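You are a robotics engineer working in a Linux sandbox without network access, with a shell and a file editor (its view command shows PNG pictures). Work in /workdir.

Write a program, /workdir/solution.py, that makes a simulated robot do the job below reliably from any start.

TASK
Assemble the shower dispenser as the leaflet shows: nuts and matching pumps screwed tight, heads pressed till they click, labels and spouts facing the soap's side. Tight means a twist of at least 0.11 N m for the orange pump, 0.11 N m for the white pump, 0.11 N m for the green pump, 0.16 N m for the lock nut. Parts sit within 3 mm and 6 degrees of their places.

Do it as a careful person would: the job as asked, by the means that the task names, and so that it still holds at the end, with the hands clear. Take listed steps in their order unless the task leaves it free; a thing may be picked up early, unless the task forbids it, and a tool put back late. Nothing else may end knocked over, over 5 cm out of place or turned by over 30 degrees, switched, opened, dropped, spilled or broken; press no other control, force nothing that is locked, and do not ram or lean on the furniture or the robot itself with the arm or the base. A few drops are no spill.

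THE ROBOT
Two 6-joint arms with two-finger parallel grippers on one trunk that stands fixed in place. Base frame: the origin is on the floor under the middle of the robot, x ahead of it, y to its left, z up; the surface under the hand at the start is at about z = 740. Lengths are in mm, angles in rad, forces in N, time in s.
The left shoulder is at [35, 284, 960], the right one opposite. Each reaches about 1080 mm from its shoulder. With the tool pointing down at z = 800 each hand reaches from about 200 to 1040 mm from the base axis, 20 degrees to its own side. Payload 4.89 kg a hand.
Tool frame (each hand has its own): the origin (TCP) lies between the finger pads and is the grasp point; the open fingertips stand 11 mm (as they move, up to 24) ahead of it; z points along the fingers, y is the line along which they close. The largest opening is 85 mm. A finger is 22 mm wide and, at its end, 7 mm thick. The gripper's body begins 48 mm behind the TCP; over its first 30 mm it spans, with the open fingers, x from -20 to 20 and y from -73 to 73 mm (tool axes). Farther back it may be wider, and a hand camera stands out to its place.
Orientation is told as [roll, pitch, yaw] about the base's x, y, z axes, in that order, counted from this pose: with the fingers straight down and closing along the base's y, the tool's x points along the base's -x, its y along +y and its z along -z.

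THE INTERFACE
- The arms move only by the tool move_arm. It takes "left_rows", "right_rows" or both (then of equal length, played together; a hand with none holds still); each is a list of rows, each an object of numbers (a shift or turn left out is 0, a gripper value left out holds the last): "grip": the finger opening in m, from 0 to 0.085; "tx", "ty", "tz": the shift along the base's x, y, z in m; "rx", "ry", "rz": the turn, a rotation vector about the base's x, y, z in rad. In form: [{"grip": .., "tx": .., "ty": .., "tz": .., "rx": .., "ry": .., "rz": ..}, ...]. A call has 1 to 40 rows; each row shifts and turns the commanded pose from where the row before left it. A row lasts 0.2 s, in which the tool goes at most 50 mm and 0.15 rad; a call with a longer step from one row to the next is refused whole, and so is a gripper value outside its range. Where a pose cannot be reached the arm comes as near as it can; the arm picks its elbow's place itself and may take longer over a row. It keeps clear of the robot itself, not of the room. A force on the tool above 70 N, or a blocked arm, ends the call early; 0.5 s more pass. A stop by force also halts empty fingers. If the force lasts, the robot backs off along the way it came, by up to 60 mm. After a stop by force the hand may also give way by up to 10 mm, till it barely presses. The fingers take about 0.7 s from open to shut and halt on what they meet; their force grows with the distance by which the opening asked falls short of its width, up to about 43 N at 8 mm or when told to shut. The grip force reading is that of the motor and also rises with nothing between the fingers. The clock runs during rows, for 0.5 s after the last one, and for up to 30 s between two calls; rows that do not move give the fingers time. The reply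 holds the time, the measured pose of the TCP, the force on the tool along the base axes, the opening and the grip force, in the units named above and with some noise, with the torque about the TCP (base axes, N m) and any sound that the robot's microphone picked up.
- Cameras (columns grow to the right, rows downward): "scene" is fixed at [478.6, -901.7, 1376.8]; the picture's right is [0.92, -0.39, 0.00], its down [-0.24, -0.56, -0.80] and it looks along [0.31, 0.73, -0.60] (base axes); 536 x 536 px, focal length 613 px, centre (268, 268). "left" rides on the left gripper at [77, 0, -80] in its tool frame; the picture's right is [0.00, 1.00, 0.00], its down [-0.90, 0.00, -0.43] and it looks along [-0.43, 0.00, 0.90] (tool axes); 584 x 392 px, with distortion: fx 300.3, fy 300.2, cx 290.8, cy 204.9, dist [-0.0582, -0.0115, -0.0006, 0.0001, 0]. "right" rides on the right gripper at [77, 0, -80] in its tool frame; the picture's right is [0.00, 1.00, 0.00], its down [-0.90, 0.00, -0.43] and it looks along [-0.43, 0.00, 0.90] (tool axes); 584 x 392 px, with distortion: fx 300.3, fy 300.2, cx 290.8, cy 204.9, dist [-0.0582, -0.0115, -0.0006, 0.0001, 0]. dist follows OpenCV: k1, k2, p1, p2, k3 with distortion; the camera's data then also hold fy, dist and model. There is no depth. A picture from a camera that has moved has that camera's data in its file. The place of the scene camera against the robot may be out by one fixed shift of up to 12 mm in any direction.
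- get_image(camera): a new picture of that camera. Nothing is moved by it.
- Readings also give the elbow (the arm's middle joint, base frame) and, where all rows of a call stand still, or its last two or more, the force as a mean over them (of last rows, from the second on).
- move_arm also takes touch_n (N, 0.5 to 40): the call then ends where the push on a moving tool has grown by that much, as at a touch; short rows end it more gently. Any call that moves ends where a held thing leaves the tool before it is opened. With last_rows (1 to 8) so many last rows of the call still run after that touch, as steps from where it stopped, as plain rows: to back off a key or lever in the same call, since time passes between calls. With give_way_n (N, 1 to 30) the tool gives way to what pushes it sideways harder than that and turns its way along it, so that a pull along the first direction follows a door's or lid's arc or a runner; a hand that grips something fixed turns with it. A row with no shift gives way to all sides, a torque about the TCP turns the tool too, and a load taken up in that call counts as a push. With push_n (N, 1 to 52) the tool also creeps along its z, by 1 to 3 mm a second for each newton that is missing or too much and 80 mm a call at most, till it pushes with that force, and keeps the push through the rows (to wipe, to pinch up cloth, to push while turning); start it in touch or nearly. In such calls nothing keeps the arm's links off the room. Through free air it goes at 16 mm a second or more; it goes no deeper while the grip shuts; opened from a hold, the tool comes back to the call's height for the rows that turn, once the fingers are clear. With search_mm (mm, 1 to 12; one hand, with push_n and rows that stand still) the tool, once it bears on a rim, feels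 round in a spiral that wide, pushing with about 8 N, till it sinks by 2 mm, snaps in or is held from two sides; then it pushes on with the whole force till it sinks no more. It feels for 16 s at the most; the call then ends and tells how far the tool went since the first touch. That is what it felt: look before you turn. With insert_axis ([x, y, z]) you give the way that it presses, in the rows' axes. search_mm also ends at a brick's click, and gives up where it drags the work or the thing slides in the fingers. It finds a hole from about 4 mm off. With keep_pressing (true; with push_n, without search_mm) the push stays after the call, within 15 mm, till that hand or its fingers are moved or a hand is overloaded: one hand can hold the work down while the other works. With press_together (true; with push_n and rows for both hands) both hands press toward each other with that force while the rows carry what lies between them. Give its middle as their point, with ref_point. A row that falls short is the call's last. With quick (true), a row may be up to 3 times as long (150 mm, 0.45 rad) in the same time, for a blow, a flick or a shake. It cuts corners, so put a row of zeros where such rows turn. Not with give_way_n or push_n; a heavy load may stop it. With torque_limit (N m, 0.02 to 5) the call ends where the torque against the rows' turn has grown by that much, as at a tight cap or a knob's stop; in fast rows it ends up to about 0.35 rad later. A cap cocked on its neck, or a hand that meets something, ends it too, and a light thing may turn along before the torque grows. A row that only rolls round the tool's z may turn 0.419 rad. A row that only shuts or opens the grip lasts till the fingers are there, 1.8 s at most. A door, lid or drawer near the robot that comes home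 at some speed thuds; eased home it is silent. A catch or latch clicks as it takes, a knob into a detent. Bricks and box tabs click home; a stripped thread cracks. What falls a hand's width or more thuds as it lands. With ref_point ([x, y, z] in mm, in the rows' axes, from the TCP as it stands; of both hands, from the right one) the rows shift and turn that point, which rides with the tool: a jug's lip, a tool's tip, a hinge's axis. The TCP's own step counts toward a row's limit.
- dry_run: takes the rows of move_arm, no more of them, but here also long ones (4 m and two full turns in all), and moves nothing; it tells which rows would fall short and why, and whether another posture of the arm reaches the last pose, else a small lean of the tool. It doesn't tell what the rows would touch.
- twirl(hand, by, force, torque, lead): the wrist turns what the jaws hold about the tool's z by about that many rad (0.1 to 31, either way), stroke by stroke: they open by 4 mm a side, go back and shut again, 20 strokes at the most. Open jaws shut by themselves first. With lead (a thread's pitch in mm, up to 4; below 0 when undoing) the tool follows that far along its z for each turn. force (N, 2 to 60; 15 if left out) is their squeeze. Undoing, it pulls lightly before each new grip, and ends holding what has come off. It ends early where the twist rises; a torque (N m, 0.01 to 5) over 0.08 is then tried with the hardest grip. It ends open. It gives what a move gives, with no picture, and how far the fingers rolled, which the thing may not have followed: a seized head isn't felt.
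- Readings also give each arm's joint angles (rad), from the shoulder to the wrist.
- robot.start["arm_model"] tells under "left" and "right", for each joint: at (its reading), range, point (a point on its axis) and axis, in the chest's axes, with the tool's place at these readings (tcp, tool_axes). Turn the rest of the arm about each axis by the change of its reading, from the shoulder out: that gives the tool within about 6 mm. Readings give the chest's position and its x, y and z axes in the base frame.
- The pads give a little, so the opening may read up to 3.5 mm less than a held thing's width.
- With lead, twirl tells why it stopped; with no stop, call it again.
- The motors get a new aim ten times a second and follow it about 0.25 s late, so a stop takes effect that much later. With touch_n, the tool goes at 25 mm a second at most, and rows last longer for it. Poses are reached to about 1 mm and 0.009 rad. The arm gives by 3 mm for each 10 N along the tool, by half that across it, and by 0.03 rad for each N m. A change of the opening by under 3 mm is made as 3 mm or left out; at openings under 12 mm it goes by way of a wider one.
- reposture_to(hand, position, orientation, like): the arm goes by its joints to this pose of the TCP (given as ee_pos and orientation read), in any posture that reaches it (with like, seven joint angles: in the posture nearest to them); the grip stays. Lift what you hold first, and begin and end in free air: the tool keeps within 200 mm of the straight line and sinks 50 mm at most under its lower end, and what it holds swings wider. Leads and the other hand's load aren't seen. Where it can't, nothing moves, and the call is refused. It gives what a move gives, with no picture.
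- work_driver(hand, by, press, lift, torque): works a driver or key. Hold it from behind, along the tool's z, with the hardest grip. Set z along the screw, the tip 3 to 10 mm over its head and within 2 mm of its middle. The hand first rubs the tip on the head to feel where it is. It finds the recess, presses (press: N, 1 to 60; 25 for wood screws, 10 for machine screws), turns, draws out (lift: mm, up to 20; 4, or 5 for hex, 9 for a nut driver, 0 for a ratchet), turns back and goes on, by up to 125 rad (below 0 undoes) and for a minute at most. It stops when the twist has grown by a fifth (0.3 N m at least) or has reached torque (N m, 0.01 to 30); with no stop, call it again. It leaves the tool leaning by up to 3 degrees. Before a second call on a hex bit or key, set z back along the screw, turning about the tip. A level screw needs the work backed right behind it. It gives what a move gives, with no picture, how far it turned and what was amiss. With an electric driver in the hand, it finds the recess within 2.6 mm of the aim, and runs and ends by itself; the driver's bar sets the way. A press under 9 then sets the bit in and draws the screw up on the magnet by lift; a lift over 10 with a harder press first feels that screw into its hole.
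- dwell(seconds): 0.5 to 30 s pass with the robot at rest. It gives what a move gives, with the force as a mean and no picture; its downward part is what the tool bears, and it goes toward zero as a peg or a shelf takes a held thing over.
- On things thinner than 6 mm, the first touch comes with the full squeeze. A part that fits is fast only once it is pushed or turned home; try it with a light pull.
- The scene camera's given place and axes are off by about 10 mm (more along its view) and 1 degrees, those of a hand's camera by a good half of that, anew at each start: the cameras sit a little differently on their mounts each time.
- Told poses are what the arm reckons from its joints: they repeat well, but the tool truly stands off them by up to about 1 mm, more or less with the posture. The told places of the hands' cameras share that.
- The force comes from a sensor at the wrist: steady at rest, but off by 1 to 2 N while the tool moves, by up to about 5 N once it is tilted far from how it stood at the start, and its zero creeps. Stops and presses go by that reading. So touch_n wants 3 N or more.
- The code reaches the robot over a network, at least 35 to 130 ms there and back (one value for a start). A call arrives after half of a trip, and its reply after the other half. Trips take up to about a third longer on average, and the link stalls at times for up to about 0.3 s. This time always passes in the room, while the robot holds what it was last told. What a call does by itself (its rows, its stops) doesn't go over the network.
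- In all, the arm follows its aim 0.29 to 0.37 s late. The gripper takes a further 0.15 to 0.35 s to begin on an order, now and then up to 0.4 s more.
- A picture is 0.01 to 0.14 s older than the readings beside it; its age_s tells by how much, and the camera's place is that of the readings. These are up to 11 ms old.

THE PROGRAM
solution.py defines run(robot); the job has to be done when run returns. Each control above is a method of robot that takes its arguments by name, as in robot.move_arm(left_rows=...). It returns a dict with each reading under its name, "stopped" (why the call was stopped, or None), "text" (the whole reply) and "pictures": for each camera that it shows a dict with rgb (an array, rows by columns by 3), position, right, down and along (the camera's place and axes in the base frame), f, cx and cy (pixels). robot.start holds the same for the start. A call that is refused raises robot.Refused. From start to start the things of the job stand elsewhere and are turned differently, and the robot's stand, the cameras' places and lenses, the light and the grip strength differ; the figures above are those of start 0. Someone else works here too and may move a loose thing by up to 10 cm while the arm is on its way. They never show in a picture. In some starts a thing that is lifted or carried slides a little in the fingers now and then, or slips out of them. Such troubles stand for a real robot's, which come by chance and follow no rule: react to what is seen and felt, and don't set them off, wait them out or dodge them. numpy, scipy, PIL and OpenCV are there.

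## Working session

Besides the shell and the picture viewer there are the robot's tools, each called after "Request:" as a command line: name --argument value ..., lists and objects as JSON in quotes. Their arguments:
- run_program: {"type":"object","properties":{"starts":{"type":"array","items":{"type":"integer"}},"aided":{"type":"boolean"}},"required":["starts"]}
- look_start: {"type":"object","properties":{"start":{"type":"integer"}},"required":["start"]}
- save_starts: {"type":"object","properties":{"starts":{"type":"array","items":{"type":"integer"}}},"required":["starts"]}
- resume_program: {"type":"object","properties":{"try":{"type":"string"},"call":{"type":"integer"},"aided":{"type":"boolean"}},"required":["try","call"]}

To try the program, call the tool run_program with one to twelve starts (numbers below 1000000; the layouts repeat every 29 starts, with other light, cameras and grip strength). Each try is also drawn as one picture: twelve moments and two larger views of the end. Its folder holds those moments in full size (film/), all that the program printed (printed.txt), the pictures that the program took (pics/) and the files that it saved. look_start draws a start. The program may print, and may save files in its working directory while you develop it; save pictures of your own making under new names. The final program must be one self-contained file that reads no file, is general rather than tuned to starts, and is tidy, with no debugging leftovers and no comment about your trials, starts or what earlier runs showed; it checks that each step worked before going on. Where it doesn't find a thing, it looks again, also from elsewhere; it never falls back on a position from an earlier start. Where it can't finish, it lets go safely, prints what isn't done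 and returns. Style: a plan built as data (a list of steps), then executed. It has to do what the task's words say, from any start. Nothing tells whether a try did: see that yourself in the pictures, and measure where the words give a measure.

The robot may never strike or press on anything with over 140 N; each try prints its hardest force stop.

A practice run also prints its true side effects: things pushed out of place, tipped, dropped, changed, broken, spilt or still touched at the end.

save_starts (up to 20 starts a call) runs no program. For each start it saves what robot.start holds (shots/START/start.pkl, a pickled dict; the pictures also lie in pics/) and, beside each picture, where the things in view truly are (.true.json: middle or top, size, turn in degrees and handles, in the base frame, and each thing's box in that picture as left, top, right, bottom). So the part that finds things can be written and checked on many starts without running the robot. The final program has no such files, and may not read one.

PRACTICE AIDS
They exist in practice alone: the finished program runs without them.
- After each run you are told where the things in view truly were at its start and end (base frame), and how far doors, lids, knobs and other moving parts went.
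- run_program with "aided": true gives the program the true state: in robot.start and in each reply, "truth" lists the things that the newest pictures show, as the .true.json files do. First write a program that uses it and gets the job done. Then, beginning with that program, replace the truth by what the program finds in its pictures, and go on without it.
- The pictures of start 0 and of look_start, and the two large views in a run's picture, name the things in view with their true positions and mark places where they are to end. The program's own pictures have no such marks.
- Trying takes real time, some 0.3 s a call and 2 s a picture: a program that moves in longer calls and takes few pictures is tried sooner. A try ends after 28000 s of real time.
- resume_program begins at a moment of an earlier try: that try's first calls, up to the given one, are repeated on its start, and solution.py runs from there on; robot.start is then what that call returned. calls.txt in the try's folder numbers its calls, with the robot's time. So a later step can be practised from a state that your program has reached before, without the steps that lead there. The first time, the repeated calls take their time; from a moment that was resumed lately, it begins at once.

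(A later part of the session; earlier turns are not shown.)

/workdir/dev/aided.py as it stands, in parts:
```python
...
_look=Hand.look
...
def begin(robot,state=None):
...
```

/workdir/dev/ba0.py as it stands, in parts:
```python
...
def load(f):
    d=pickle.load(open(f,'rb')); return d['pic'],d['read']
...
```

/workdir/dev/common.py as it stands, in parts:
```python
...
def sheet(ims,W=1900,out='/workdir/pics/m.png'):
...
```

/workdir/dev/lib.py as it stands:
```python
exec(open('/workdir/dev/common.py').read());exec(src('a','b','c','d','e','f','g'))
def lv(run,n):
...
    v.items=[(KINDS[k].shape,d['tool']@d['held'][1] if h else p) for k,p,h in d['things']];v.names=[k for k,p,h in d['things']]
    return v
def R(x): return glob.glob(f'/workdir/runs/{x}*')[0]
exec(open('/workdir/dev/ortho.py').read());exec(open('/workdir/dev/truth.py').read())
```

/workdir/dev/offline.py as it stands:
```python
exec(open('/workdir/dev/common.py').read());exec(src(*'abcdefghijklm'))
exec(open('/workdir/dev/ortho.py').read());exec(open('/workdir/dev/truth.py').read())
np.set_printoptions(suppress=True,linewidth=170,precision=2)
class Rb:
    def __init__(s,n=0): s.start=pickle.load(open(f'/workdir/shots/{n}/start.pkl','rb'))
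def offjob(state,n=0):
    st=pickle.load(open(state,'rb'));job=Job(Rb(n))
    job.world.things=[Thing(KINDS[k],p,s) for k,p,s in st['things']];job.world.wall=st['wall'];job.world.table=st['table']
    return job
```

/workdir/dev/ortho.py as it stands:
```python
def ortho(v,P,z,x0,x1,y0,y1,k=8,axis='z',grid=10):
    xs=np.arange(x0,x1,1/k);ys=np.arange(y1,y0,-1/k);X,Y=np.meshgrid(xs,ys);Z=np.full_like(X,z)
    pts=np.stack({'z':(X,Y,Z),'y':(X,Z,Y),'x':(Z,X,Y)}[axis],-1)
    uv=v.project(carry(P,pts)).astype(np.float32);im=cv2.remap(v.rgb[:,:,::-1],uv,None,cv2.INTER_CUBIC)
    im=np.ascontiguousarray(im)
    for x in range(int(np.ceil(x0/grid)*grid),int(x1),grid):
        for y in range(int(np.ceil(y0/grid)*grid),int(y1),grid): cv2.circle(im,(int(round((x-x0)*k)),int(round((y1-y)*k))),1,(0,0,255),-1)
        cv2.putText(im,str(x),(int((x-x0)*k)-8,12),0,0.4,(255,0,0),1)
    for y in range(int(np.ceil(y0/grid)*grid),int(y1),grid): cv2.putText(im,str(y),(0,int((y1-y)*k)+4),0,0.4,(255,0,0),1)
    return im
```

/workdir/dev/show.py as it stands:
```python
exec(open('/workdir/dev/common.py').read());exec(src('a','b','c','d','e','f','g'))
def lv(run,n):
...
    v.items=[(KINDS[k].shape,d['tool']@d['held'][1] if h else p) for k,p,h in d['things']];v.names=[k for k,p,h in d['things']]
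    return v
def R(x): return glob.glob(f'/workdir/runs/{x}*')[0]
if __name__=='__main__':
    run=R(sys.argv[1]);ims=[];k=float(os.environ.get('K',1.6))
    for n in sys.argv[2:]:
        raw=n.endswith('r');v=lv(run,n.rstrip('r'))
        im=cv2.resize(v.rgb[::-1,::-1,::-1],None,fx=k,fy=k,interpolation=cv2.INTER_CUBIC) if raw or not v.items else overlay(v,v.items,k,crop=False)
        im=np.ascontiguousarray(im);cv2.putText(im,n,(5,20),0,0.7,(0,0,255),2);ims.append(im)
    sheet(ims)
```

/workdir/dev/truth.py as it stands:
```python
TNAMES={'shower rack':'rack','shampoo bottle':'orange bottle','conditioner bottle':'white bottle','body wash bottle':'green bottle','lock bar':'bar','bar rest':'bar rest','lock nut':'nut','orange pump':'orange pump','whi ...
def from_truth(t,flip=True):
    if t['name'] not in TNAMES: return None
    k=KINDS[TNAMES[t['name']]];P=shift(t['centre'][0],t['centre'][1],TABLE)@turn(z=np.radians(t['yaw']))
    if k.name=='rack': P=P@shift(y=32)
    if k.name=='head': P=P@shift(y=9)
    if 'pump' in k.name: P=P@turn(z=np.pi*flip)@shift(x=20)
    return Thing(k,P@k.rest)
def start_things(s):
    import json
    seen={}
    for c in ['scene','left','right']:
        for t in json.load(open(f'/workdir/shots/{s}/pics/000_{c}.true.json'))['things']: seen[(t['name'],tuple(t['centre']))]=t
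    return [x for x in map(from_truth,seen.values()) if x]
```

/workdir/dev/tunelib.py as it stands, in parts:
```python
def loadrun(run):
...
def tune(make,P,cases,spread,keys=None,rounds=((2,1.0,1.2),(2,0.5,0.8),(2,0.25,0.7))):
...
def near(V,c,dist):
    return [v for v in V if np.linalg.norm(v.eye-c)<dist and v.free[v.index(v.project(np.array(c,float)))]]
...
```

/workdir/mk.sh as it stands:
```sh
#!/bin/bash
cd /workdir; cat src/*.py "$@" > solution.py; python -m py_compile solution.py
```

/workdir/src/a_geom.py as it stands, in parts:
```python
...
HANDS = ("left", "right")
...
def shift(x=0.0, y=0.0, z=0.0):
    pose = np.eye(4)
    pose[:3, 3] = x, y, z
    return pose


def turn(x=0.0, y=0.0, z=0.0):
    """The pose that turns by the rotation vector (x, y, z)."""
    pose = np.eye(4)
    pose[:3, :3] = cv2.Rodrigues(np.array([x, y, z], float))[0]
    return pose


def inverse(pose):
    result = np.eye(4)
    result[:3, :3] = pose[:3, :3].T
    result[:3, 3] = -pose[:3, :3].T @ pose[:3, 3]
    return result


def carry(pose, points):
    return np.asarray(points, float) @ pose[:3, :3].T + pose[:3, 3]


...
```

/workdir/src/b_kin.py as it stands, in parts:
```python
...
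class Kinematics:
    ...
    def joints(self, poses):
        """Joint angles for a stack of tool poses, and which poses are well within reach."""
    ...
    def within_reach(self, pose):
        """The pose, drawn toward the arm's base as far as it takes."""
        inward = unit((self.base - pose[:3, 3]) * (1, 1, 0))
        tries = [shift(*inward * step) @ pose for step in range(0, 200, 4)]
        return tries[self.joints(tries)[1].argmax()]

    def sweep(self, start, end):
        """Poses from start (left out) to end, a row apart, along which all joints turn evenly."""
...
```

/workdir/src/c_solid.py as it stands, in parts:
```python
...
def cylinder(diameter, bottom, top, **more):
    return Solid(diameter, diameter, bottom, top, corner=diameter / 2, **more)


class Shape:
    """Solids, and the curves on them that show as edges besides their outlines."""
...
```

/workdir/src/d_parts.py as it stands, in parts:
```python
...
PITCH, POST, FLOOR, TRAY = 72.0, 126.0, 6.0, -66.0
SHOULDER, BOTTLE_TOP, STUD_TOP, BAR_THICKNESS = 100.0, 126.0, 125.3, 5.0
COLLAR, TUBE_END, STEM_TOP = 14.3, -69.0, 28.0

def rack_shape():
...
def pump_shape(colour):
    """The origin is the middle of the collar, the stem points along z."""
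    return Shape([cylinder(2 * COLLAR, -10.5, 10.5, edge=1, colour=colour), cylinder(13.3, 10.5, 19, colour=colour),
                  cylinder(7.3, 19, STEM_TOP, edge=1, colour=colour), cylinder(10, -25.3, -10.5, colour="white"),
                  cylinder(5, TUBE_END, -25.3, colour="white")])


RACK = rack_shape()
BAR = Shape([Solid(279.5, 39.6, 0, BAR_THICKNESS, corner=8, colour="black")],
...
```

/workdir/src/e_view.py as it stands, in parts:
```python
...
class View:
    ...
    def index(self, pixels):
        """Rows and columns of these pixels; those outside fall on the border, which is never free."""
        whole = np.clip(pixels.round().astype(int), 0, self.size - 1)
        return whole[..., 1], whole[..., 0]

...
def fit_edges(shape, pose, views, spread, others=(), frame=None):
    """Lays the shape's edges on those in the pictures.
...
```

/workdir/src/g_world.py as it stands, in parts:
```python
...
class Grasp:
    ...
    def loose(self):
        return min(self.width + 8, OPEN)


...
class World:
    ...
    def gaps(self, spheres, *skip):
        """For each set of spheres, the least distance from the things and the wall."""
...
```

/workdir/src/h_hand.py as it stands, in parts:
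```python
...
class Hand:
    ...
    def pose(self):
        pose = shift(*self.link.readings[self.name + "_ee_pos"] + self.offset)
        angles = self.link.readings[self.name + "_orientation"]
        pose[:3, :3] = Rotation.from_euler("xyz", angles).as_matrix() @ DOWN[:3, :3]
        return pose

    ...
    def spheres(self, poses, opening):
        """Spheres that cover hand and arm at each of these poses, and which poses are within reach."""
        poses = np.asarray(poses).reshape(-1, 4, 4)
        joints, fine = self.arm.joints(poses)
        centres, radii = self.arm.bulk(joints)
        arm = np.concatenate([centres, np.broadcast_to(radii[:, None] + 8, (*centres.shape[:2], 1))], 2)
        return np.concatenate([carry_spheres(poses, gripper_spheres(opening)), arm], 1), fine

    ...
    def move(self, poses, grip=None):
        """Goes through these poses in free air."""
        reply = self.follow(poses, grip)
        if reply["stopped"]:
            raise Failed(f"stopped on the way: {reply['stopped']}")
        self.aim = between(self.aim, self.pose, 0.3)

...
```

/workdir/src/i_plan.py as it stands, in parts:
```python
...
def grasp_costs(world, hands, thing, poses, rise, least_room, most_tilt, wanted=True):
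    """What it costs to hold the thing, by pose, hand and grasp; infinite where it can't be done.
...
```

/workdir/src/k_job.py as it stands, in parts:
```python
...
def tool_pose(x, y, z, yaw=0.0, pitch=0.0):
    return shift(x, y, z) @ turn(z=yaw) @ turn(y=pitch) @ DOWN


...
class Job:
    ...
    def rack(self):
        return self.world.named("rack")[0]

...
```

Request:
resume_program --try "016_start0" --call 172 --aided true

```text
start 0: the program crashed; ended at 878 s after 58 calls; force stops 0; side effects: none; picture: runs/017_start0/film.png
truly, at the start (base frame, mm): shower rack middle [781.0, -106.0, 803.0], turned -82.0 degrees; shampoo bottle middle [741.0, -596.0, 803.0], turned 176.0 degrees; conditioner bottle middle [841.0, -534.0, 803.0], turned 175.0 degrees; body wash bottle middle [792.0, -391.0, 803.0], turned -164.0 degrees; lock bar middle [662.0, 96.0, 754.0], turned -87.0 degrees; teal soap dish middle [856.0, 133.0, 748.0], turned -107.0 degrees; pink soap middle [766.0, 180.0, 751.0], turned -94.0 degrees; orange pump middle [790.0, -467.0, 754.0], turned 179.0 degrees; pump head middle [776.0, 275.0, 750.0], turned 79.0 degrees; white pump middle [889.0, -370.0, 754.0], turned -144.0 degrees; pump head middle [957.0, 153.0, 750.0], turned -133.0 degrees; green pump middle [639.0, -104.0, 754.0], turned 138.0 degrees; pump head middle [960.0, -83.0, 750.0], turned -150.0 degrees; lock nut middle [641.0, -273.0, 747.0], turned 53.0 degrees; lock nut middle [608.0, 12.0, 747.0], turned 89.0 degrees; pump holder middle [711.0, -403.0, 777.0], turned -90.0 degrees
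truly, at the end (base frame, mm): shower rack middle [779.0, -106.0, 803.0], turned -81.0 degrees; shampoo bottle middle [801.0, -29.0, 809.0], turned -81.0 degrees; conditioner bottle middle [812.0, -100.0, 809.0], turned -81.0 degrees; body wash bottle middle [823.0, -172.0, 809.0], turned -82.0 degrees; lock bar middle [811.0, -101.0, 849.0], turned -81.0 degrees; teal soap dish middle [856.0, 133.0, 748.0], turned -107.0 degrees; pink soap middle [766.0, 180.0, 751.0], turned -94.0 degrees; orange pump middle [790.0, -467.0, 754.0], turned 179.0 degrees; pump head middle [804.0, -102.0, 896.0], turned -82.0 degrees; white pump middle [812.0, -100.0, 844.0], turned -128.0 degrees; pump head middle [957.0, 153.0, 750.0], turned -133.0 degrees; green pump middle [639.0, -104.0, 754.0], turned 138.0 degrees; pump head middle [960.0, -83.0, 750.0], turned -150.0 degrees; lock nut middle [830.0, -225.0, 858.0], turned 32.0 degrees; lock nut middle [792.0, 24.0, 858.0], turned 87.0 degrees; bar rest middle [663.0, 96.0, 746.0], turned -87.0 degrees
l None [0.24 0.27 0.26] [ 0.  -0.5 -0.4]
[200 820s] gripped 23.5 [ 0.1 -0.9  0.1] [-0.28  0.07 -0.26]
[201 820s] shown [0.26 0.07 0.06] [ 0.    -0.007 -0.001] 0.93
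[203 825s] hold head [ 0.66 -0.02 -0.05] [ 0.     0.001 -0.   ] 0.84 0.67
[204 828s] feel stopped in row 6 (left hand): the force on the tool changed  [0.08 0.06 2.8 ] [-0.4 -1.2  1.5]
[206 831s] way head right True 0.0 0.0
[211 848s] measure head [0.3  0.74 0.  ] 0.009 0.89
[213 852s] feel None [-0.09  0.18 -0.14] [ 0.2 -0.5 -0.1]
[214 854s] gripped 23.5 [-0.3 -0.7  0.2] [-0.12 -0.06  0.14]
[215 854s] shown [ 0.05 -0.08  0.08] [ 0.    -0.001  0.   ] 0.9
[217 860s] hold head [-0.32  0.09  0.08] [-0.    -0.009  0.001] 0.78 0.4
[217 860s] measure rack [-0.02 -0.51  0.  ] -0.0 0.9
[219 864s] feel stopped in row 13 (right hand): the force on the tool change [ 0.06  0.07 10.94] [-0.3 -0.9 -0.3]
[221 866s] 10 [0.5613815  0.17227271 6.2386403 ] [-1.68, -1.47, 8.26] None
[222 868s] 15 [0.6613815  0.17227271 5.8386403 ] [-3.06, -1.96, 13.53] None
[223 869s] 20 [0.7613815  0.07227271 5.4386403 ] [-4.11, -2.57, 18.66] None
[224 871s] 25 [0.7613815  0.47227271 4.5386403 ] [-4.19, -3.34, 22.92] None
[225 872s] 30 [1.3613815  0.47227271 3.6386403 ] [-4.72, -3.74, 27.5] None
[226 874s] move_arm {'push_n': 35} -> [813.2, -100.3, 913.5] [0.007, -0.01, -0.372] 23.5 {'heard': 'snap'}
[226 874s] 35 [ 1.3613815   0.37227271 -0.6613597 ] [-2.18, -1.99, 30.51] snap
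[230 878s] check head [-0.17  1.46  0.56] [0.    0.002 0.02 ] 0.71
[230 878s] STATE
Traceback (most recent call last):
  File "solution.py", line 1190, in run
    job.lay(job.loose('dish'),shift(y=TRAY,z=FLOOR));save_state(job)
    ~~~~~~~^^^^^^^^^^^^^^^^^^^^^^^^^^^^^^^^^^^^^^^^^
  File "solution.py", line 1093, in lay
    way, goal = self.present(thing, seat)
                ~~~~~~~~~~~~^^^^^^^^^^^^^
  File "solution.py", line 1065, in present
    way = self.fetch(thing, seat)
  File "solution.py", line 1050, in fetch
    way, direct = choose_way(self.world, self.hands, thing, self.rack.pose @ seat)
                  ~~~~~~~~~~^^^^^^^^^^^^^^^^^^^^^^^^^^^^^^^^^^^^^^^^^^^^^^^^^^^^^^
  File "solution.py", line 943, in choose_way
    raise Failed(f"no way to take the {kind.name} to its seat")
<run_path>.Failed: no way to take the dish to its seat
```

```bash
cd /workdir && export OMP_NUM_THREADS=1 OPENBLAS_NUM_THREADS=1 && head -30 runs/017_start0/printed.txt | cut -c1-330; ls runs/017_start0/*.pkl | tr '\n' ' '; K=1.08 python dev/show.py 017 174 176 180 192 217 220 230 230r
```

```text
[174 654s] measure white pump [3.45 0.89 0.  ] -0.004 0.55
[176 658s] feel None [0.5  0.22 0.68] [ 0.2 -1.  -0.2]
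[177 660s] gripped 28.3 [-0.1 -1.4  0.1] [-0.51  0.05 -0.38]
[178 660s] shown [-1.44  0.41 -0.78] [ 0.001 -0.018 -0.   ] 0.6
[179 661s] feel stopped in row 3 (right hand): the force on the tool changed [0.6  0.02 4.28] [ 0.  -1.2  1.2]
[180 691s] twirl {'hand': 'right', 'by': 6, 'force': 15, 'torque': 0.16, 'lead': 3.0} -> [812.7, -99.9, 896.4] [-0.002, -0.005, 0.422] 42.3 {'fingers rolled': 6.004, 'strokes': 4}
['stopped', 'text', 'time_s', 'left_ee_pos', 'left_orientation', 'left_wrist_force', 'left_mean force', 'left_moment', 'left_gripper_width', 'left_gripper_force', 'left_joint angles', 'left_elbow', 'right_ee_pos', 'right_orientation', 'right_wrist_force', 'right_mean force', 'right_moment', 'right_gripper_width', 'right_gripper_
[180 691s] z [-0.05625266  0.23515207  0.7       ]
[182 721s] twirl {'hand': 'right', 'by': 6, 'force': 15, 'torque': 0.16, 'lead': 3.0} -> [811.6, -100.3, 893.7] [-0.005, -0.007, 0.703] 42.3 {'fingers rolled': 6.004, 'strokes': 4}
[182 721s] z [-1.15625266 -0.16484793 -2.        ]
[184 742s] twirl {'hand': 'right', 'by': 6, 'force': 15, 'torque': 0.16, 'lead': 3.0} -> [810.9, -100.5, 890.8] [0.007, 0.002, -2.159] 43.1 {'fingers rolled': 6.004, 'strokes': 3}
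[184 742s] z [-1.85625266 -0.36484793 -4.9       ]
[186 771s] twirl {'hand': 'right', 'by': 6, 'force': 15, 'torque': 0.16, 'lead': 3.0} -> [811.1, -100.5, 888.5] [-0.002, -0.003, -1.871] 42.0 {'fingers rolled': 6.004, 'strokes': 3}
[186 771s] z [-1.65625266 -0.36484793 -7.2       ]
[188 794s] twirl {'hand': 'right', 'by': 6, 'force': 15, 'torque': 0.16, 'lead': 3.0} -> [811.1, -100.2, 888.2] [-0.004, 0.0, 0.712] 42.0 {'fingers rolled': 0.14, 'strokes': 2, 'stopped': 'the twist at the wrist rose to the torque asked for'}
[188 794s] z [-1.65625266 -0.06484793 -7.5       ]
[192 798s] measure rack [-0.5   0.09  0.  ] 0.005 0.84
[192 798s] [-1.46283638e-01 -2.39956522e-02  1.23161360e+02] 0.6826923076923077
[192 798s] STATE
[192 798s] way head left False 0.0 0.0
[197 815s] measure head [ 0.08 -0.24  0.  ] 0.004 0.94
[199 819s] feel None [0.24 0.27 0.26] [ 0.  -0.5 -0.4]
[200 820s] gripped 23.5 [ 0.1 -0.9  0.1] [-0.28  0.07 -0.26]
[201 820s] shown [0.26 0.07 0.06] [ 0.    -0.007 -0.001] 0.93
[203 825s] hold head [ 0.66 -0.02 -0.05] [ 0.     0.001 -0.   ] 0.84 0.67
[204 828s] feel stopped in row 6 (left hand): the force on the tool changed  [0.08 0.06 2.8 ] [-0.4 -1.2  1.5]
[206 831s] way head right True 0.0 0.0
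[211 848s] measure head [0.3  0.74 0.  ] 0.009 0.89
[213 852s] feel None [-0.09  0.18 -0.14] [ 0.2 -0.5 -0.1]
[214 854s] gripped 23.5 [-0.3 -0.7  0.2] [-0.12 -0.06  0.14]
runs/017_start0/s0192.pkl runs/017_start0/s0230.pkl runs/017_start0/v0174.pkl runs/017_start0/v0178.pkl runs/017_start0/v0181.pkl runs/017_start0/v0183.pkl runs/017_start0/v0185.pkl runs/017_start0/v0187.pkl runs/017_start0/v0189.pkl runs/017_start0/v0192.pkl runs/017_start0/v0195.pkl runs/017_start0/v0197.pkl runs/017_start0/v0201.pkl runs/017_start0/v0203.pkl runs/017_start0/v0209.pkl runs/017_start0/v0211.pkl runs/017_start0/v0215.pkl runs/017_start0/v0217.pkl runs/017_start0/v0220.pkl runs/017_start0/v0227.pkl runs/017_start0/v0230.pkl Traceback (most recent call last):
  File "/workdir/dev/show.py", line 10, in <module>
    raw=n.endswith('r');v=lv(run,n.rstrip('r'))
                          ~~^^^^^^^^^^^^^^^^^^^
  File "/workdir/dev/show.py", line 3, in lv
    d=pickle.load(open(f'{run}/v{int(n):04d}.pkl','rb'));v=View(d['pic'],d['tool'],d['opening'],d['mount'],d.get('offset',0.0));v.d=d
                  ~~~~^^^^^^^^^^^^^^^^^^^^^^^^^^^^^^^^^
FileNotFoundError: [Errno 2] No such file or directory: '/workdir/runs/017_start0/v0176.pkl'
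```

```bash
cd /workdir && export OMP_NUM_THREADS=1 OPENBLAS_NUM_THREADS=1 && K=1.08 python dev/show.py 017 174 178 192 217 220r 227r 230 230r 209
```

```text
(no output)
```

View /workdir/pics/m.png

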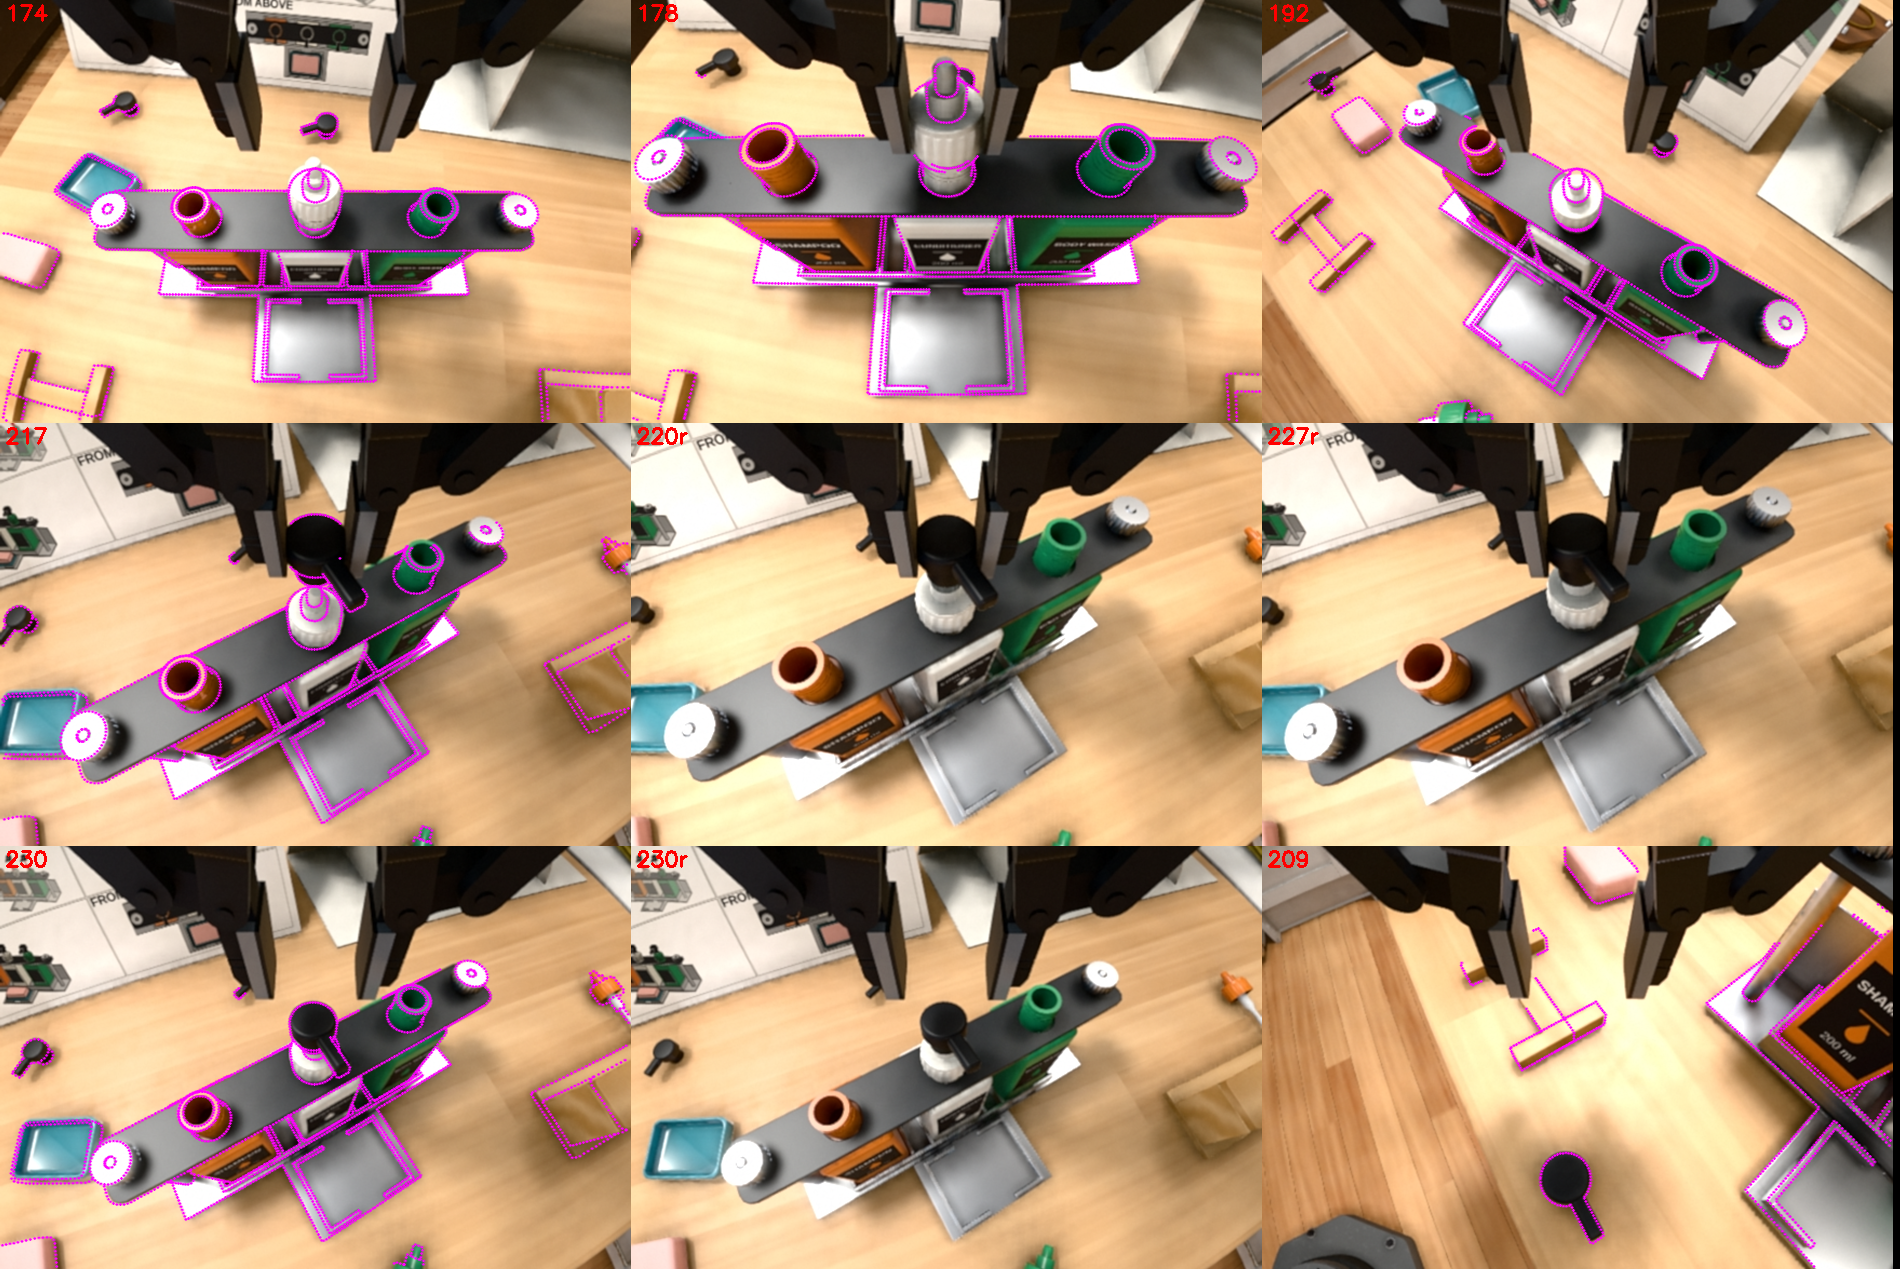

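```bash
cd /workdir && export OMP_NUM_THREADS=1 OPENBLAS_NUM_THREADS=1 && cat > /tmp/t.py <<'E'
exec(open('/workdir/dev/lib.py').read())
ims=[]
for r,n,z0,z1 in (('016',172,105,180),('016',169,105,180),('016',165,140,250)):
    v=lv(R(r),n);rack=v.items[v.names.index('rack')][1];print(carry(inverse(rack),v.eye))
    ims.append(ortho(v,rack,0,-22,22,z0,z1,9,'y',5))
v=lv(R('016'),142);P=v.items[v.names.index('white pump')][1];ims.append(ortho(v,P,0,-22,22,-75,35,9,'x',5))
sheet(ims)
for r,n,z in (('016',172,140),('017',174,140),('017',192,125),('017',217,125)):
    v=lv(R(r),n);rack=v.items[v.names.index('rack')][1]
    p,sh=fit_edges(pump_shape('white'),rack@shift(z=z),[v],(0.3,0.3,4,0,0,0),[i for i,k in zip(v.items,v.names) if k in('head','bar')]);print(n,(inverse(rack)@p)[:3,3].round(2),sh)
import json
print([t for t in json.load(open('shots/0/pics/000_scene.true.json'))['things'] if 'pump' in t['name']][:3])
E
python /tmp/t.py
```

```text
[  -0.38482779 -168.0851363   199.54173503]
[  -0.60426475 -121.54087954  153.84145952]
[  -0.66527124 -121.93931698  226.25444251]
172 [ -0.22   0.   143.96] 0.5230769230769231
174 [-1.5000e-01  7.0000e-02  1.4343e+02] 0.4803921568627451
192 [ -0.25  -0.17 122.69] 0.7473684210526316
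217 [  0.33  -0.17 123.71] 0.6633663366336634
[{'name': 'orange pump', 'centre': [790.0, -467.0, 754.0], 'size': [29.0, 29.0, 97.0], 'yaw': 179.0, 'tilt': 90, 'foot_top_z': [740.0, 769.0], 'box': [335, 399, 392, 427]}, {'name': 'pump head', 'centre': [776.0, 275.0, 750.0], 'size': [24.0, 42.0, 21.0], 'yaw': 79.0, 'tilt': 0, 'foot_top_z': [740.0, 761.0], 'box': [181, 170, 195, 178]}, {'name': 'white pump', 'centre': [889.0, -370.0, 754.0], 'size': [29.0, 29.0, 97.0], 'yaw': -144.0, 'tilt': 90, 'foot_top_z': [740.0, 769.0], 'box': [371, 329, 401, 370]}]
```

View /workdir/pics/m.png

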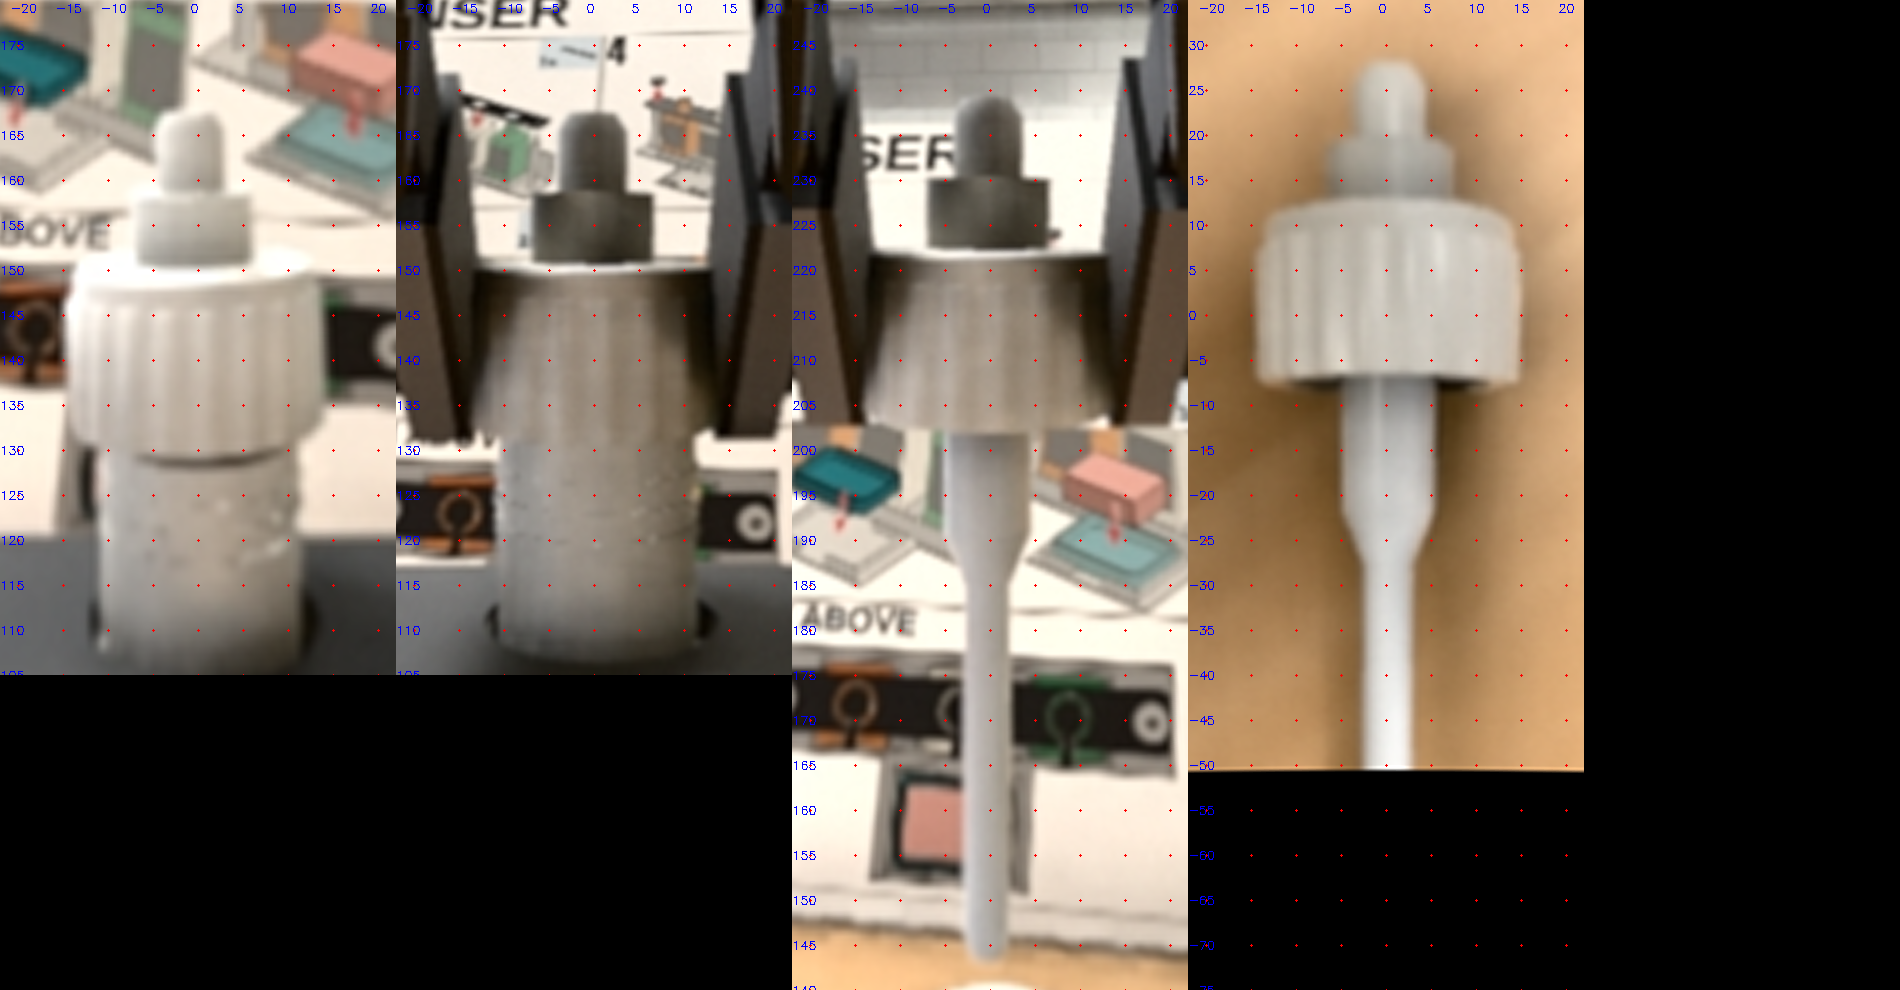

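```bash
cd /workdir && export OMP_NUM_THREADS=1 OPENBLAS_NUM_THREADS=1 && cat > /tmp/t.py <<'E'
exec(open('/workdir/dev/lib.py').read());exec(open('/workdir/dev/tunelib.py').read())
def pump(P):
    g=type('g',(),P); return Shape([cylinder(g.cd,-g.ch/2,g.ch/2,edge=g.e),cylinder(g.nd,g.ch/2,g.n1),cylinder(g.sd,g.n1,g.top,edge=1.5),cylinder(g.bd,-g.b0,-g.ch/2),cylinder(g.td,-g.tl,-g.b0)])
cases=[]
for s in (29,30,31,36):
    V,things=loadrun(f'/workdir/runs/007_start{s}')
    things=things.values() if isinstance(things,dict) else things
    for t in things:
        if t['name'].endswith('pump'):
            for h in HANDS:
                c=[from_truth(t,f).pose@shift(z=3.5) for f in(0,1)];vs=near([v for v in V if v.hand==h],c[0][:3,3],230)
                if len(vs)<2: continue
                P=dict(cd=28.6,ch=18,e=1,nd=13.2,n1=16.7,sd=7.2,top=25,bd=10,b0=25,td=5,tl=72)
                r=[fit_edges(pump(P),p,vs,(2,2,0.5,0,0,0.03)) for p in c];p,sh=max(r,key=lambda q:q[1]);cases.append((p,vs));print(s,h,t['name'],len(vs),round(sh,2))
P,cases=tune(pump,P,cases,(1,1,0.5,0.01,0.01,0.01),rounds=((2,0.5,0.9),(2,0.25,0.7)))
print([ (round(p[2,3]-740,1),round(p[2,2],3)) for p,v in cases])
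E
python /tmp/t.py
cat > /tmp/t2.py <<'E'
exec(open('/workdir/dev/offline.py').read())
job=offjob('runs/017_start0/s0230.pkl');W=job.world
for nm,z in(('dish',FLOOR),('soap',FLOOR+3)):
    t=job.loose(nm);k=t.kind;print(t.pose[:3,3])
    taking=grasp_costs(W,job.hands,t,[t.pose],25,1.5,1.1);print(taking[0].min(0))
    seats=[job.rack.pose@shift(y=TRAY,z=z+k.drop)@turn(z=np.pi*s) for s in range(2)]
    print(grasp_costs(W,job.hands,t,seats,k.entry,0.3,1.4).min((0,1)))
    for g in k.grasps:
        if g.cost: continue
        out=[]
        for st,op in [(seats[0]@g.pose,g.width),(seats[0]@g.pose,g.loose),(seats[0]@g.pose,g.wide),(shift(z=k.entry)@seats[0]@g.pose,g.width),(seats[0]@g.pose@shift(z=-65),g.wide)]:
            sp,fine=job.hands[1].spheres([st],op);out.append(W.gaps(sp,t)[0])
        print(g.width,(seats[0]@g.pose)[:3,2],(seats[0]@g.pose)[:3,0],np.array(out))
    break
E
python /tmp/t2.py
```

```text
[853.69 134.11 740.  ]
[ inf  inf 0.39 0.42 0.11 0.16 0.05 0.09  inf  inf  inf  inf  inf  inf  inf  inf  inf  inf  inf  inf  inf  inf  inf  inf 0.37 0.42 0.74 0.79  inf 0.35 0.14 0.07 0.18
  inf  inf  inf  inf  inf  inf 0.13 0.33 0.68]
[inf inf inf inf inf inf inf inf inf inf inf inf inf inf inf inf inf inf inf inf inf inf inf inf inf inf inf inf inf inf inf inf inf inf inf inf inf inf inf inf inf inf]
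74.2 [ 0.7   0.11 -0.71] [-0.7  -0.11 -0.71] [-2.73 -2.73 -2.73 11.82 25.  ]
74.2 [ 0.49  0.08 -0.87] [-0.86 -0.13 -0.5 ] [-1.6   1.86  3.49 23.4  25.  ]
74.2 [ 0.26  0.04 -0.97] [-0.95 -0.15 -0.26] [-0.2   3.32  3.43 -1.62 25.  ]
74.2 [ 0.  0. -1.] [-0.99 -0.15 -0.  ] [-27.18 -27.18 -27.18 -28.18   6.76]
74.2 [-0.26 -0.04 -0.97] [-0.95 -0.15  0.26] [-50.79 -50.79 -50.79 -37.15 -22.88]
74.2 [-0.49 -0.08 -0.87] [-0.86 -0.13  0.5 ] [-51.23 -51.23 -51.23 -43.77 -27.99]
74.2 [-0.7  -0.11 -0.71] [-0.7  -0.11  0.71] [-55.22 -55.22 -55.22 -50.86 -53.21]
74.2 [-0.7  -0.11 -0.71] [ 0.7   0.11 -0.71] [-55.22 -55.22 -55.22 -50.86 -53.21]
74.2 [-0.49 -0.08 -0.87] [ 0.86  0.13 -0.5 ] [-51.23 -51.23 -51.23 -43.77 -27.99]
74.2 [-0.26 -0.04 -0.97] [ 0.95  0.15 -0.26] [-50.79 -50.79 -50.79 -37.15 -22.88]
74.2 [-0. -0. -1.] [ 0.99  0.15 -0.  ] [-25.28 -25.28 -25.28 -19.25  -7.28]
74.2 [ 0.26  0.04 -0.97] [0.95 0.15 0.26] [-26.37 -26.37 -26.37 -29.9    8.68]
74.2 [ 0.49  0.08 -0.87] [0.86 0.13 0.5 ] [-14.52 -14.52 -14.52 -12.22  25.  ]
74.2 [ 0.7   0.11 -0.71] [0.7  0.11 0.71] [-2.7   0.67  2.26 20.06 25.  ]
53.6 [ 0.11 -0.7  -0.71] [-0.11  0.7  -0.71] [-30.75 -30.75 -30.75 -29.35 -22.4 ]
53.6 [ 0.08 -0.49 -0.87] [-0.13  0.86 -0.5 ] [-22.8  -22.8  -22.8  -21.73 -14.8 ]
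53.6 [ 0.04 -0.26 -0.97] [-0.15  0.95 -0.26] [-26.05 -26.05 -26.05 -15.4   -7.15]
53.6 [ 0. -0. -1.] [-0.15  0.99 -0.  ] [-31.09 -31.09 -31.09 -23.02 -23.25]
53.6 [-0.04  0.26 -0.97] [-0.15  0.95  0.26] [-26.05 -26.05 -26.05 -15.4   -7.15]
53.6 [-0.08  0.49 -0.87] [-0.13  0.86  0.5 ] [-22.8  -22.8  -22.8  -21.73 -14.8 ]
53.6 [-0.11  0.7  -0.71] [-0.11  0.7   0.71] [-30.75 -30.75 -30.75 -29.35 -22.4 ]
53.6 [-0.11  0.7  -0.71] [ 0.11 -0.7  -0.71] [-30.75 -30.75 -30.75 -29.35 -22.4 ]
53.6 [-0.08  0.49 -0.87] [ 0.13 -0.86 -0.5 ] [-22.8  -22.8  -22.8  -21.73 -14.8 ]
53.6 [-0.04  0.26 -0.97] [ 0.15 -0.95 -0.26] [-26.05 -26.05 -26.05 -15.4   -7.15]
53.6 [-0.  0. -1.] [ 0.15 -0.99 -0.  ] [-31.09 -31.09 -31.09 -23.02 -23.25]
53.6 [ 0.04 -0.26 -0.97] [ 0.15 -0.95  0.26] [-26.05 -26.05 -26.05 -15.4   -7.15]
53.6 [ 0.08 -0.49 -0.87] [ 0.13 -0.86  0.5 ] [-22.8  -22.8  -22.8  -21.73 -14.8 ]
53.6 [ 0.11 -0.7  -0.71] [ 0.11 -0.7   0.71] [-30.75 -30.75 -30.75 -29.35 -22.4 ]Traceback (most recent call last):
  File "/tmp/t.py", line 15, in <module>
    P,cases=tune(pump,P,cases,(1,1,0.5,0.01,0.01,0.01),rounds=((2,0.5,0.9),(2,0.25,0.7)))
                      ^
NameError: name 'P' is not defined. Did you mean: 'UP'?
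```

```bash
cd /workdir && export OMP_NUM_THREADS=1 OPENBLAS_NUM_THREADS=1 && sed -i "s/c\[0\]\[:3,3\],230)/c[0][:3,3],290)/; s/if t\['name'\].endswith('pump'):/if t['name'].endswith('pump') and from_truth(t):/" /tmp/t.py && python /tmp/t.py 2>&1 | tail -20
```

```text
29 right orange pump 3 0.81
30 right orange pump 2 0.65
30 right white pump 3 0.25
31 right orange pump 3 0.87
31 right green pump 4 0.26
36 right orange pump 3 0.88
36 right white pump 5 0.84
{'cd': 28.1, 'ch': 18.0, 'e': 1.0, 'nd': 14.2, 'n1': 17.2, 'sd': 7.7, 'top': 26.0, 'bd': 10.0, 'b0': 25.0, 'td': 5.0, 'tl': 71.0} 0.404
{'cd': 28.35, 'ch': 17.75, 'e': 1.0, 'nd': 13.7, 'n1': 16.95, 'sd': 7.7, 'top': 26.0, 'bd': 9.75, 'b0': 25.25, 'td': 5.0, 'tl': 70.5} 0.411
[(np.float64(14.0), np.float64(-0.004)), (np.float64(14.2), np.float64(0.003)), (np.float64(14.3), np.float64(0.002)), (np.float64(14.1), np.float64(-0.006)), (np.float64(14.2), np.float64(0.004)), (np.float64(15.5), np.float64(-0.0)), (np.float64(15.3), np.float64(-0.001))]
```

```bash
cd /workdir && df -h . | tail -1 && python - <<'E'
s=open('src/d_parts.py').read()
s=s.replace('COLLAR, TUBE_END, STEM_TOP = 14.3, -69.0, 28.0','COLLAR = 14.2  # the radius of a pump\'s collar')
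a=s.index('    return Shape([cylinder(2 * COLLAR');b=s.index('RACK = rack_shape()')
s=s[:a]+'''    return Shape([cylinder(2 * COLLAR, -8.9, 8.9, edge=1, colour=colour), cylinder(13.6, 8.9, 17, colour=colour),
                  cylinder(7.5, 17, 25.7, edge=1.5, colour=colour), cylinder(10, -25, -8.9, colour="white"),
                  cylinder(5, -71, -25, colour="white")])


'''+s[b:]
open('src/d_parts.py','w').write(s)
s=open('dev/truth.py').read().replace('shift(x=20)','shift(x=23)');open('dev/truth.py','w').write(s)
E
cat > dev/g2.py <<'E'
def run(robot):
    job=begin(robot);seen={};store=[]
    for hand,other in (job.hands[::-1],job.hands):
        other.move(other.arm.sweep(other.aim,tool_pose(430,other.side*560,1120)))
        m=-360 if hand.side<0 else 150;s=hand.side
        for x,y,z,yaw,pitch in [(700,200,1040,0,0.0),(820,180,1040,0,-0.15),(720,0,1040,0.8,0),(620,0,1000,0,-0.35),(740,0,1060,0,0.3),(720,0,1040,-0.8,0),(780,0,1010,-1.7,0),(820,-20,1040,0,-0.15),(800,-200,1040,-0.3,-0.15),(700,-200,1040,0,0)]:
            P=tool_pose(x,m+s*y,z,s*yaw,pitch)
            if not hand.arm.joints([P])[1][0]: print('unreachable',hand.name,x,y)
            hand.move(hand.arm.sweep(hand.aim,hand.arm.within_reach(P)));v=_look(hand)
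            pic=dict(job.link.pic);pic['rgb']=cv2.imencode('.png',pic['rgb'])[1]
            store.append(dict(hand=hand.name,pic=pic,tool=hand.pose,opening=hand.opening))
            for t in job.link.readings['truth']: seen[t['name']+str(t['centre'])]=t
    pickle.dump(dict(store=store,things=list(seen.values()),model=job.link.readings['arm_model']),open('data.pkl','wb'))
E
./mk.sh dev/truth.py dev/aided.py dev/g2.py
```

```text
/dev/vda        252G  1.9G   80G   3% /
```

Request:
run_program --starts '[65,75,72]' --aided true

```text
start 65: the program ran to its end; ended at 61 s after 42 calls; force stops 0; side effects: none; picture: runs/018_start65/film.png
truly, at the start (base frame, mm): shower rack middle [871.0, -113.0, 803.0], turned -91.0 degrees; shampoo bottle middle [1024.0, -241.0, 803.0], turned -26.0 degrees; conditioner bottle middle [834.0, -552.0, 803.0], turned -52.0 degrees; body wash bottle middle [880.0, -367.0, 803.0], turned 67.0 degrees; lock bar middle [753.0, 114.0, 754.0], turned -90.0 degrees; teal soap dish middle [889.0, 142.0, 748.0], turned 22.0 degrees; pink soap middle [1003.0, -78.0, 751.0], turned -141.0 degrees; orange pump middle [713.0, -461.0, 754.0], turned -127.0 degrees; pump head middle [985.0, 22.0, 750.0], turned 4.0 degrees; white pump middle [751.0, -200.0, 754.0], turned 180.0 degrees; pump head middle [889.0, 220.0, 750.0], turned 9.0 degrees; green pump middle [975.0, -545.0, 754.0], turned -85.0 degrees; pump head middle [750.0, -72.0, 750.0], turned 68.0 degrees; lock nut middle [759.0, -133.0, 747.0], turned 171.0 degrees; lock nut middle [710.0, -297.0, 747.0], turned 87.0 degrees; bar rest middle [753.0, 114.0, 746.0], turned -90.0 degrees
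truly, at the end (base frame, mm): shower rack middle [871.0, -113.0, 803.0], turned -91.0 degrees; shampoo bottle middle [1024.0, -241.0, 803.0], turned -26.0 degrees; conditioner bottle middle [834.0, -552.0, 803.0], turned -52.0 degrees; body wash bottle middle [880.0, -367.0, 803.0], turned 67.0 degrees; lock bar middle [753.0, 114.0, 754.0], turned -90.0 degrees; teal soap dish middle [889.0, 142.0, 748.0], turned 22.0 degrees; pink soap middle [1003.0, -78.0, 751.0], turned -141.0 degrees; orange pump middle [713.0, -461.0, 754.0], turned -127.0 degrees; pump head middle [985.0, 22.0, 750.0], turned 4.0 degrees; white pump middle [751.0, -200.0, 754.0], turned 180.0 degrees; pump head middle [889.0, 220.0, 750.0], turned 9.0 degrees; green pump middle [975.0, -545.0, 754.0], turned -85.0 degrees; pump head middle [750.0, -72.0, 750.0], turned 68.0 degrees; lock nut middle [759.0, -133.0, 747.0], turned 171.0 degrees; lock nut middle [710.0, -297.0, 747.0], turned 87.0 degrees; bar rest middle [753.0, 114.0, 746.0], turned -90.0 degrees

start 75: the program ran to its end; ended at 60 s after 42 calls; force stops 0; side effects: none; picture: runs/018_start75/film.png
truly, at the start (base frame, mm): shower rack middle [785.0, 49.0, 803.0], turned 91.0 degrees; shampoo bottle middle [908.0, -94.0, 803.0], turned -163.0 degrees; conditioner bottle middle [790.0, -178.0, 803.0], turned -39.0 degrees; body wash bottle middle [909.0, -180.0, 803.0], turned -109.0 degrees; lock bar middle [660.0, 282.0, 754.0], turned -89.0 degrees; teal soap dish middle [825.0, 335.0, 748.0], turned 27.0 degrees; pink soap middle [920.0, 80.0, 751.0], turned 89.0 degrees; orange pump middle [630.0, -55.0, 754.0], turned 32.0 degrees; pump head middle [926.0, 198.0, 750.0], turned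 -170.0 degrees; white pump middle [819.0, -367.0, 754.0], turned 100.0 degrees; pump head middle [787.0, 240.0, 750.0], turned 56.0 degrees; green pump middle [883.0, -303.0, 754.0], turned 133.0 degrees; pump head middle [649.0, 79.0, 750.0], turned 70.0 degrees; lock nut middle [642.0, 2.0, 747.0], turned 16.0 degrees; lock nut middle [610.0, -173.0, 747.0], turned -139.0 degrees; bar rest middle [660.0, 282.0, 746.0], turned -89.0 degrees
truly, at the end (base frame, mm): shower rack middle [785.0, 49.0, 803.0], turned 91.0 degrees; shampoo bottle middle [908.0, -94.0, 803.0], turned -163.0 degrees; conditioner bottle middle [790.0, -178.0, 803.0], turned -39.0 degrees; body wash bottle middle [909.0, -180.0, 803.0], turned -109.0 degrees; lock bar middle [660.0, 282.0, 754.0], turned -89.0 degrees; teal soap dish middle [825.0, 335.0, 748.0], turned 27.0 degrees; pink soap middle [920.0, 80.0, 751.0], turned 89.0 degrees; orange pump middle [630.0, -55.0, 754.0], turned 32.0 degrees; pump head middle [926.0, 198.0, 750.0], turned -170.0 degrees; white pump middle [819.0, -367.0, 754.0], turned 100.0 degrees; pump head middle [787.0, 240.0, 750.0], turned 56.0 degrees; green pump middle [883.0, -303.0, 754.0], turned 133.0 degrees; pump head middle [649.0, 79.0, 750.0], turned 70.0 degrees; lock nut middle [642.0, 2.0, 747.0], turned 16.0 degrees; lock nut middle [610.0, -173.0, 747.0], turned -139.0 degrees; pump holder middle [695.0, -245.0, 777.0], turned -90.0 degrees

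start 72: the program ran to its end; ended at 62 s after 42 calls; force stops 0; side effects: none; picture: runs/018_start72/film.png
truly, at the start (base frame, mm): shower rack middle [763.0, -165.0, 803.0], turned -90.0 degrees; shampoo bottle middle [896.0, -481.0, 803.0], turned -151.0 degrees; conditioner bottle middle [731.0, -634.0, 803.0], turned 74.0 degrees; body wash bottle middle [857.0, -389.0, 803.0], turned 79.0 degrees; lock bar middle [653.0, 75.0, 754.0], turned -90.0 degrees; teal soap dish middle [914.0, 86.0, 748.0], turned 15.0 degrees; pink soap middle [804.0, 67.0, 751.0], turned -105.0 degrees; orange pump middle [776.0, -454.0, 754.0], turned -115.0 degrees; pump head middle [927.0, -19.0, 750.0], turned 34.0 degrees; white pump middle [629.0, -567.0, 762.0], turned -68.0 degrees; pump head middle [904.0, -84.0, 750.0], turned 105.0 degrees; green pump middle [622.0, -197.0, 754.0], turned 112.0 degrees; pump head middle [751.0, 180.0, 750.0], turned 50.0 degrees; lock nut middle [779.0, -361.0, 747.0], turned -53.0 degrees; lock nut middle [848.0, -566.0, 747.0], turned -121.0 degrees; bar rest middle [653.0, 75.0, 746.0], turned -90.0 degrees
truly, at the end (base frame, mm): shower rack middle [763.0, -165.0, 803.0], turned -90.0 degrees; shampoo bottle middle [896.0, -481.0, 803.0], turned -151.0 degrees; conditioner bottle middle [731.0, -634.0, 803.0], turned 74.0 degrees; body wash bottle middle [857.0, -389.0, 803.0], turned 79.0 degrees; lock bar middle [653.0, 75.0, 754.0], turned -90.0 degrees; teal soap dish middle [914.0, 86.0, 748.0], turned 15.0 degrees; pink soap middle [804.0, 67.0, 751.0], turned -105.0 degrees; orange pump middle [776.0, -454.0, 754.0], turned -115.0 degrees; pump head middle [927.0, -19.0, 750.0],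 turned 34.0 degrees; white pump middle [629.0, -567.0, 762.0], turned -68.0 degrees; pump head middle [904.0, -84.0, 750.0], turned 105.0 degrees; green pump middle [622.0, -197.0, 754.0], turned 112.0 degrees; pump head middle [751.0, 180.0, 750.0], turned 50.0 degrees; lock nut middle [779.0, -361.0, 747.0], turned -53.0 degrees; lock nut middle [848.0, -566.0, 747.0], turned -121.0 degrees; bar rest middle [653.0, 75.0, 746.0], turned -90.0 degrees
```

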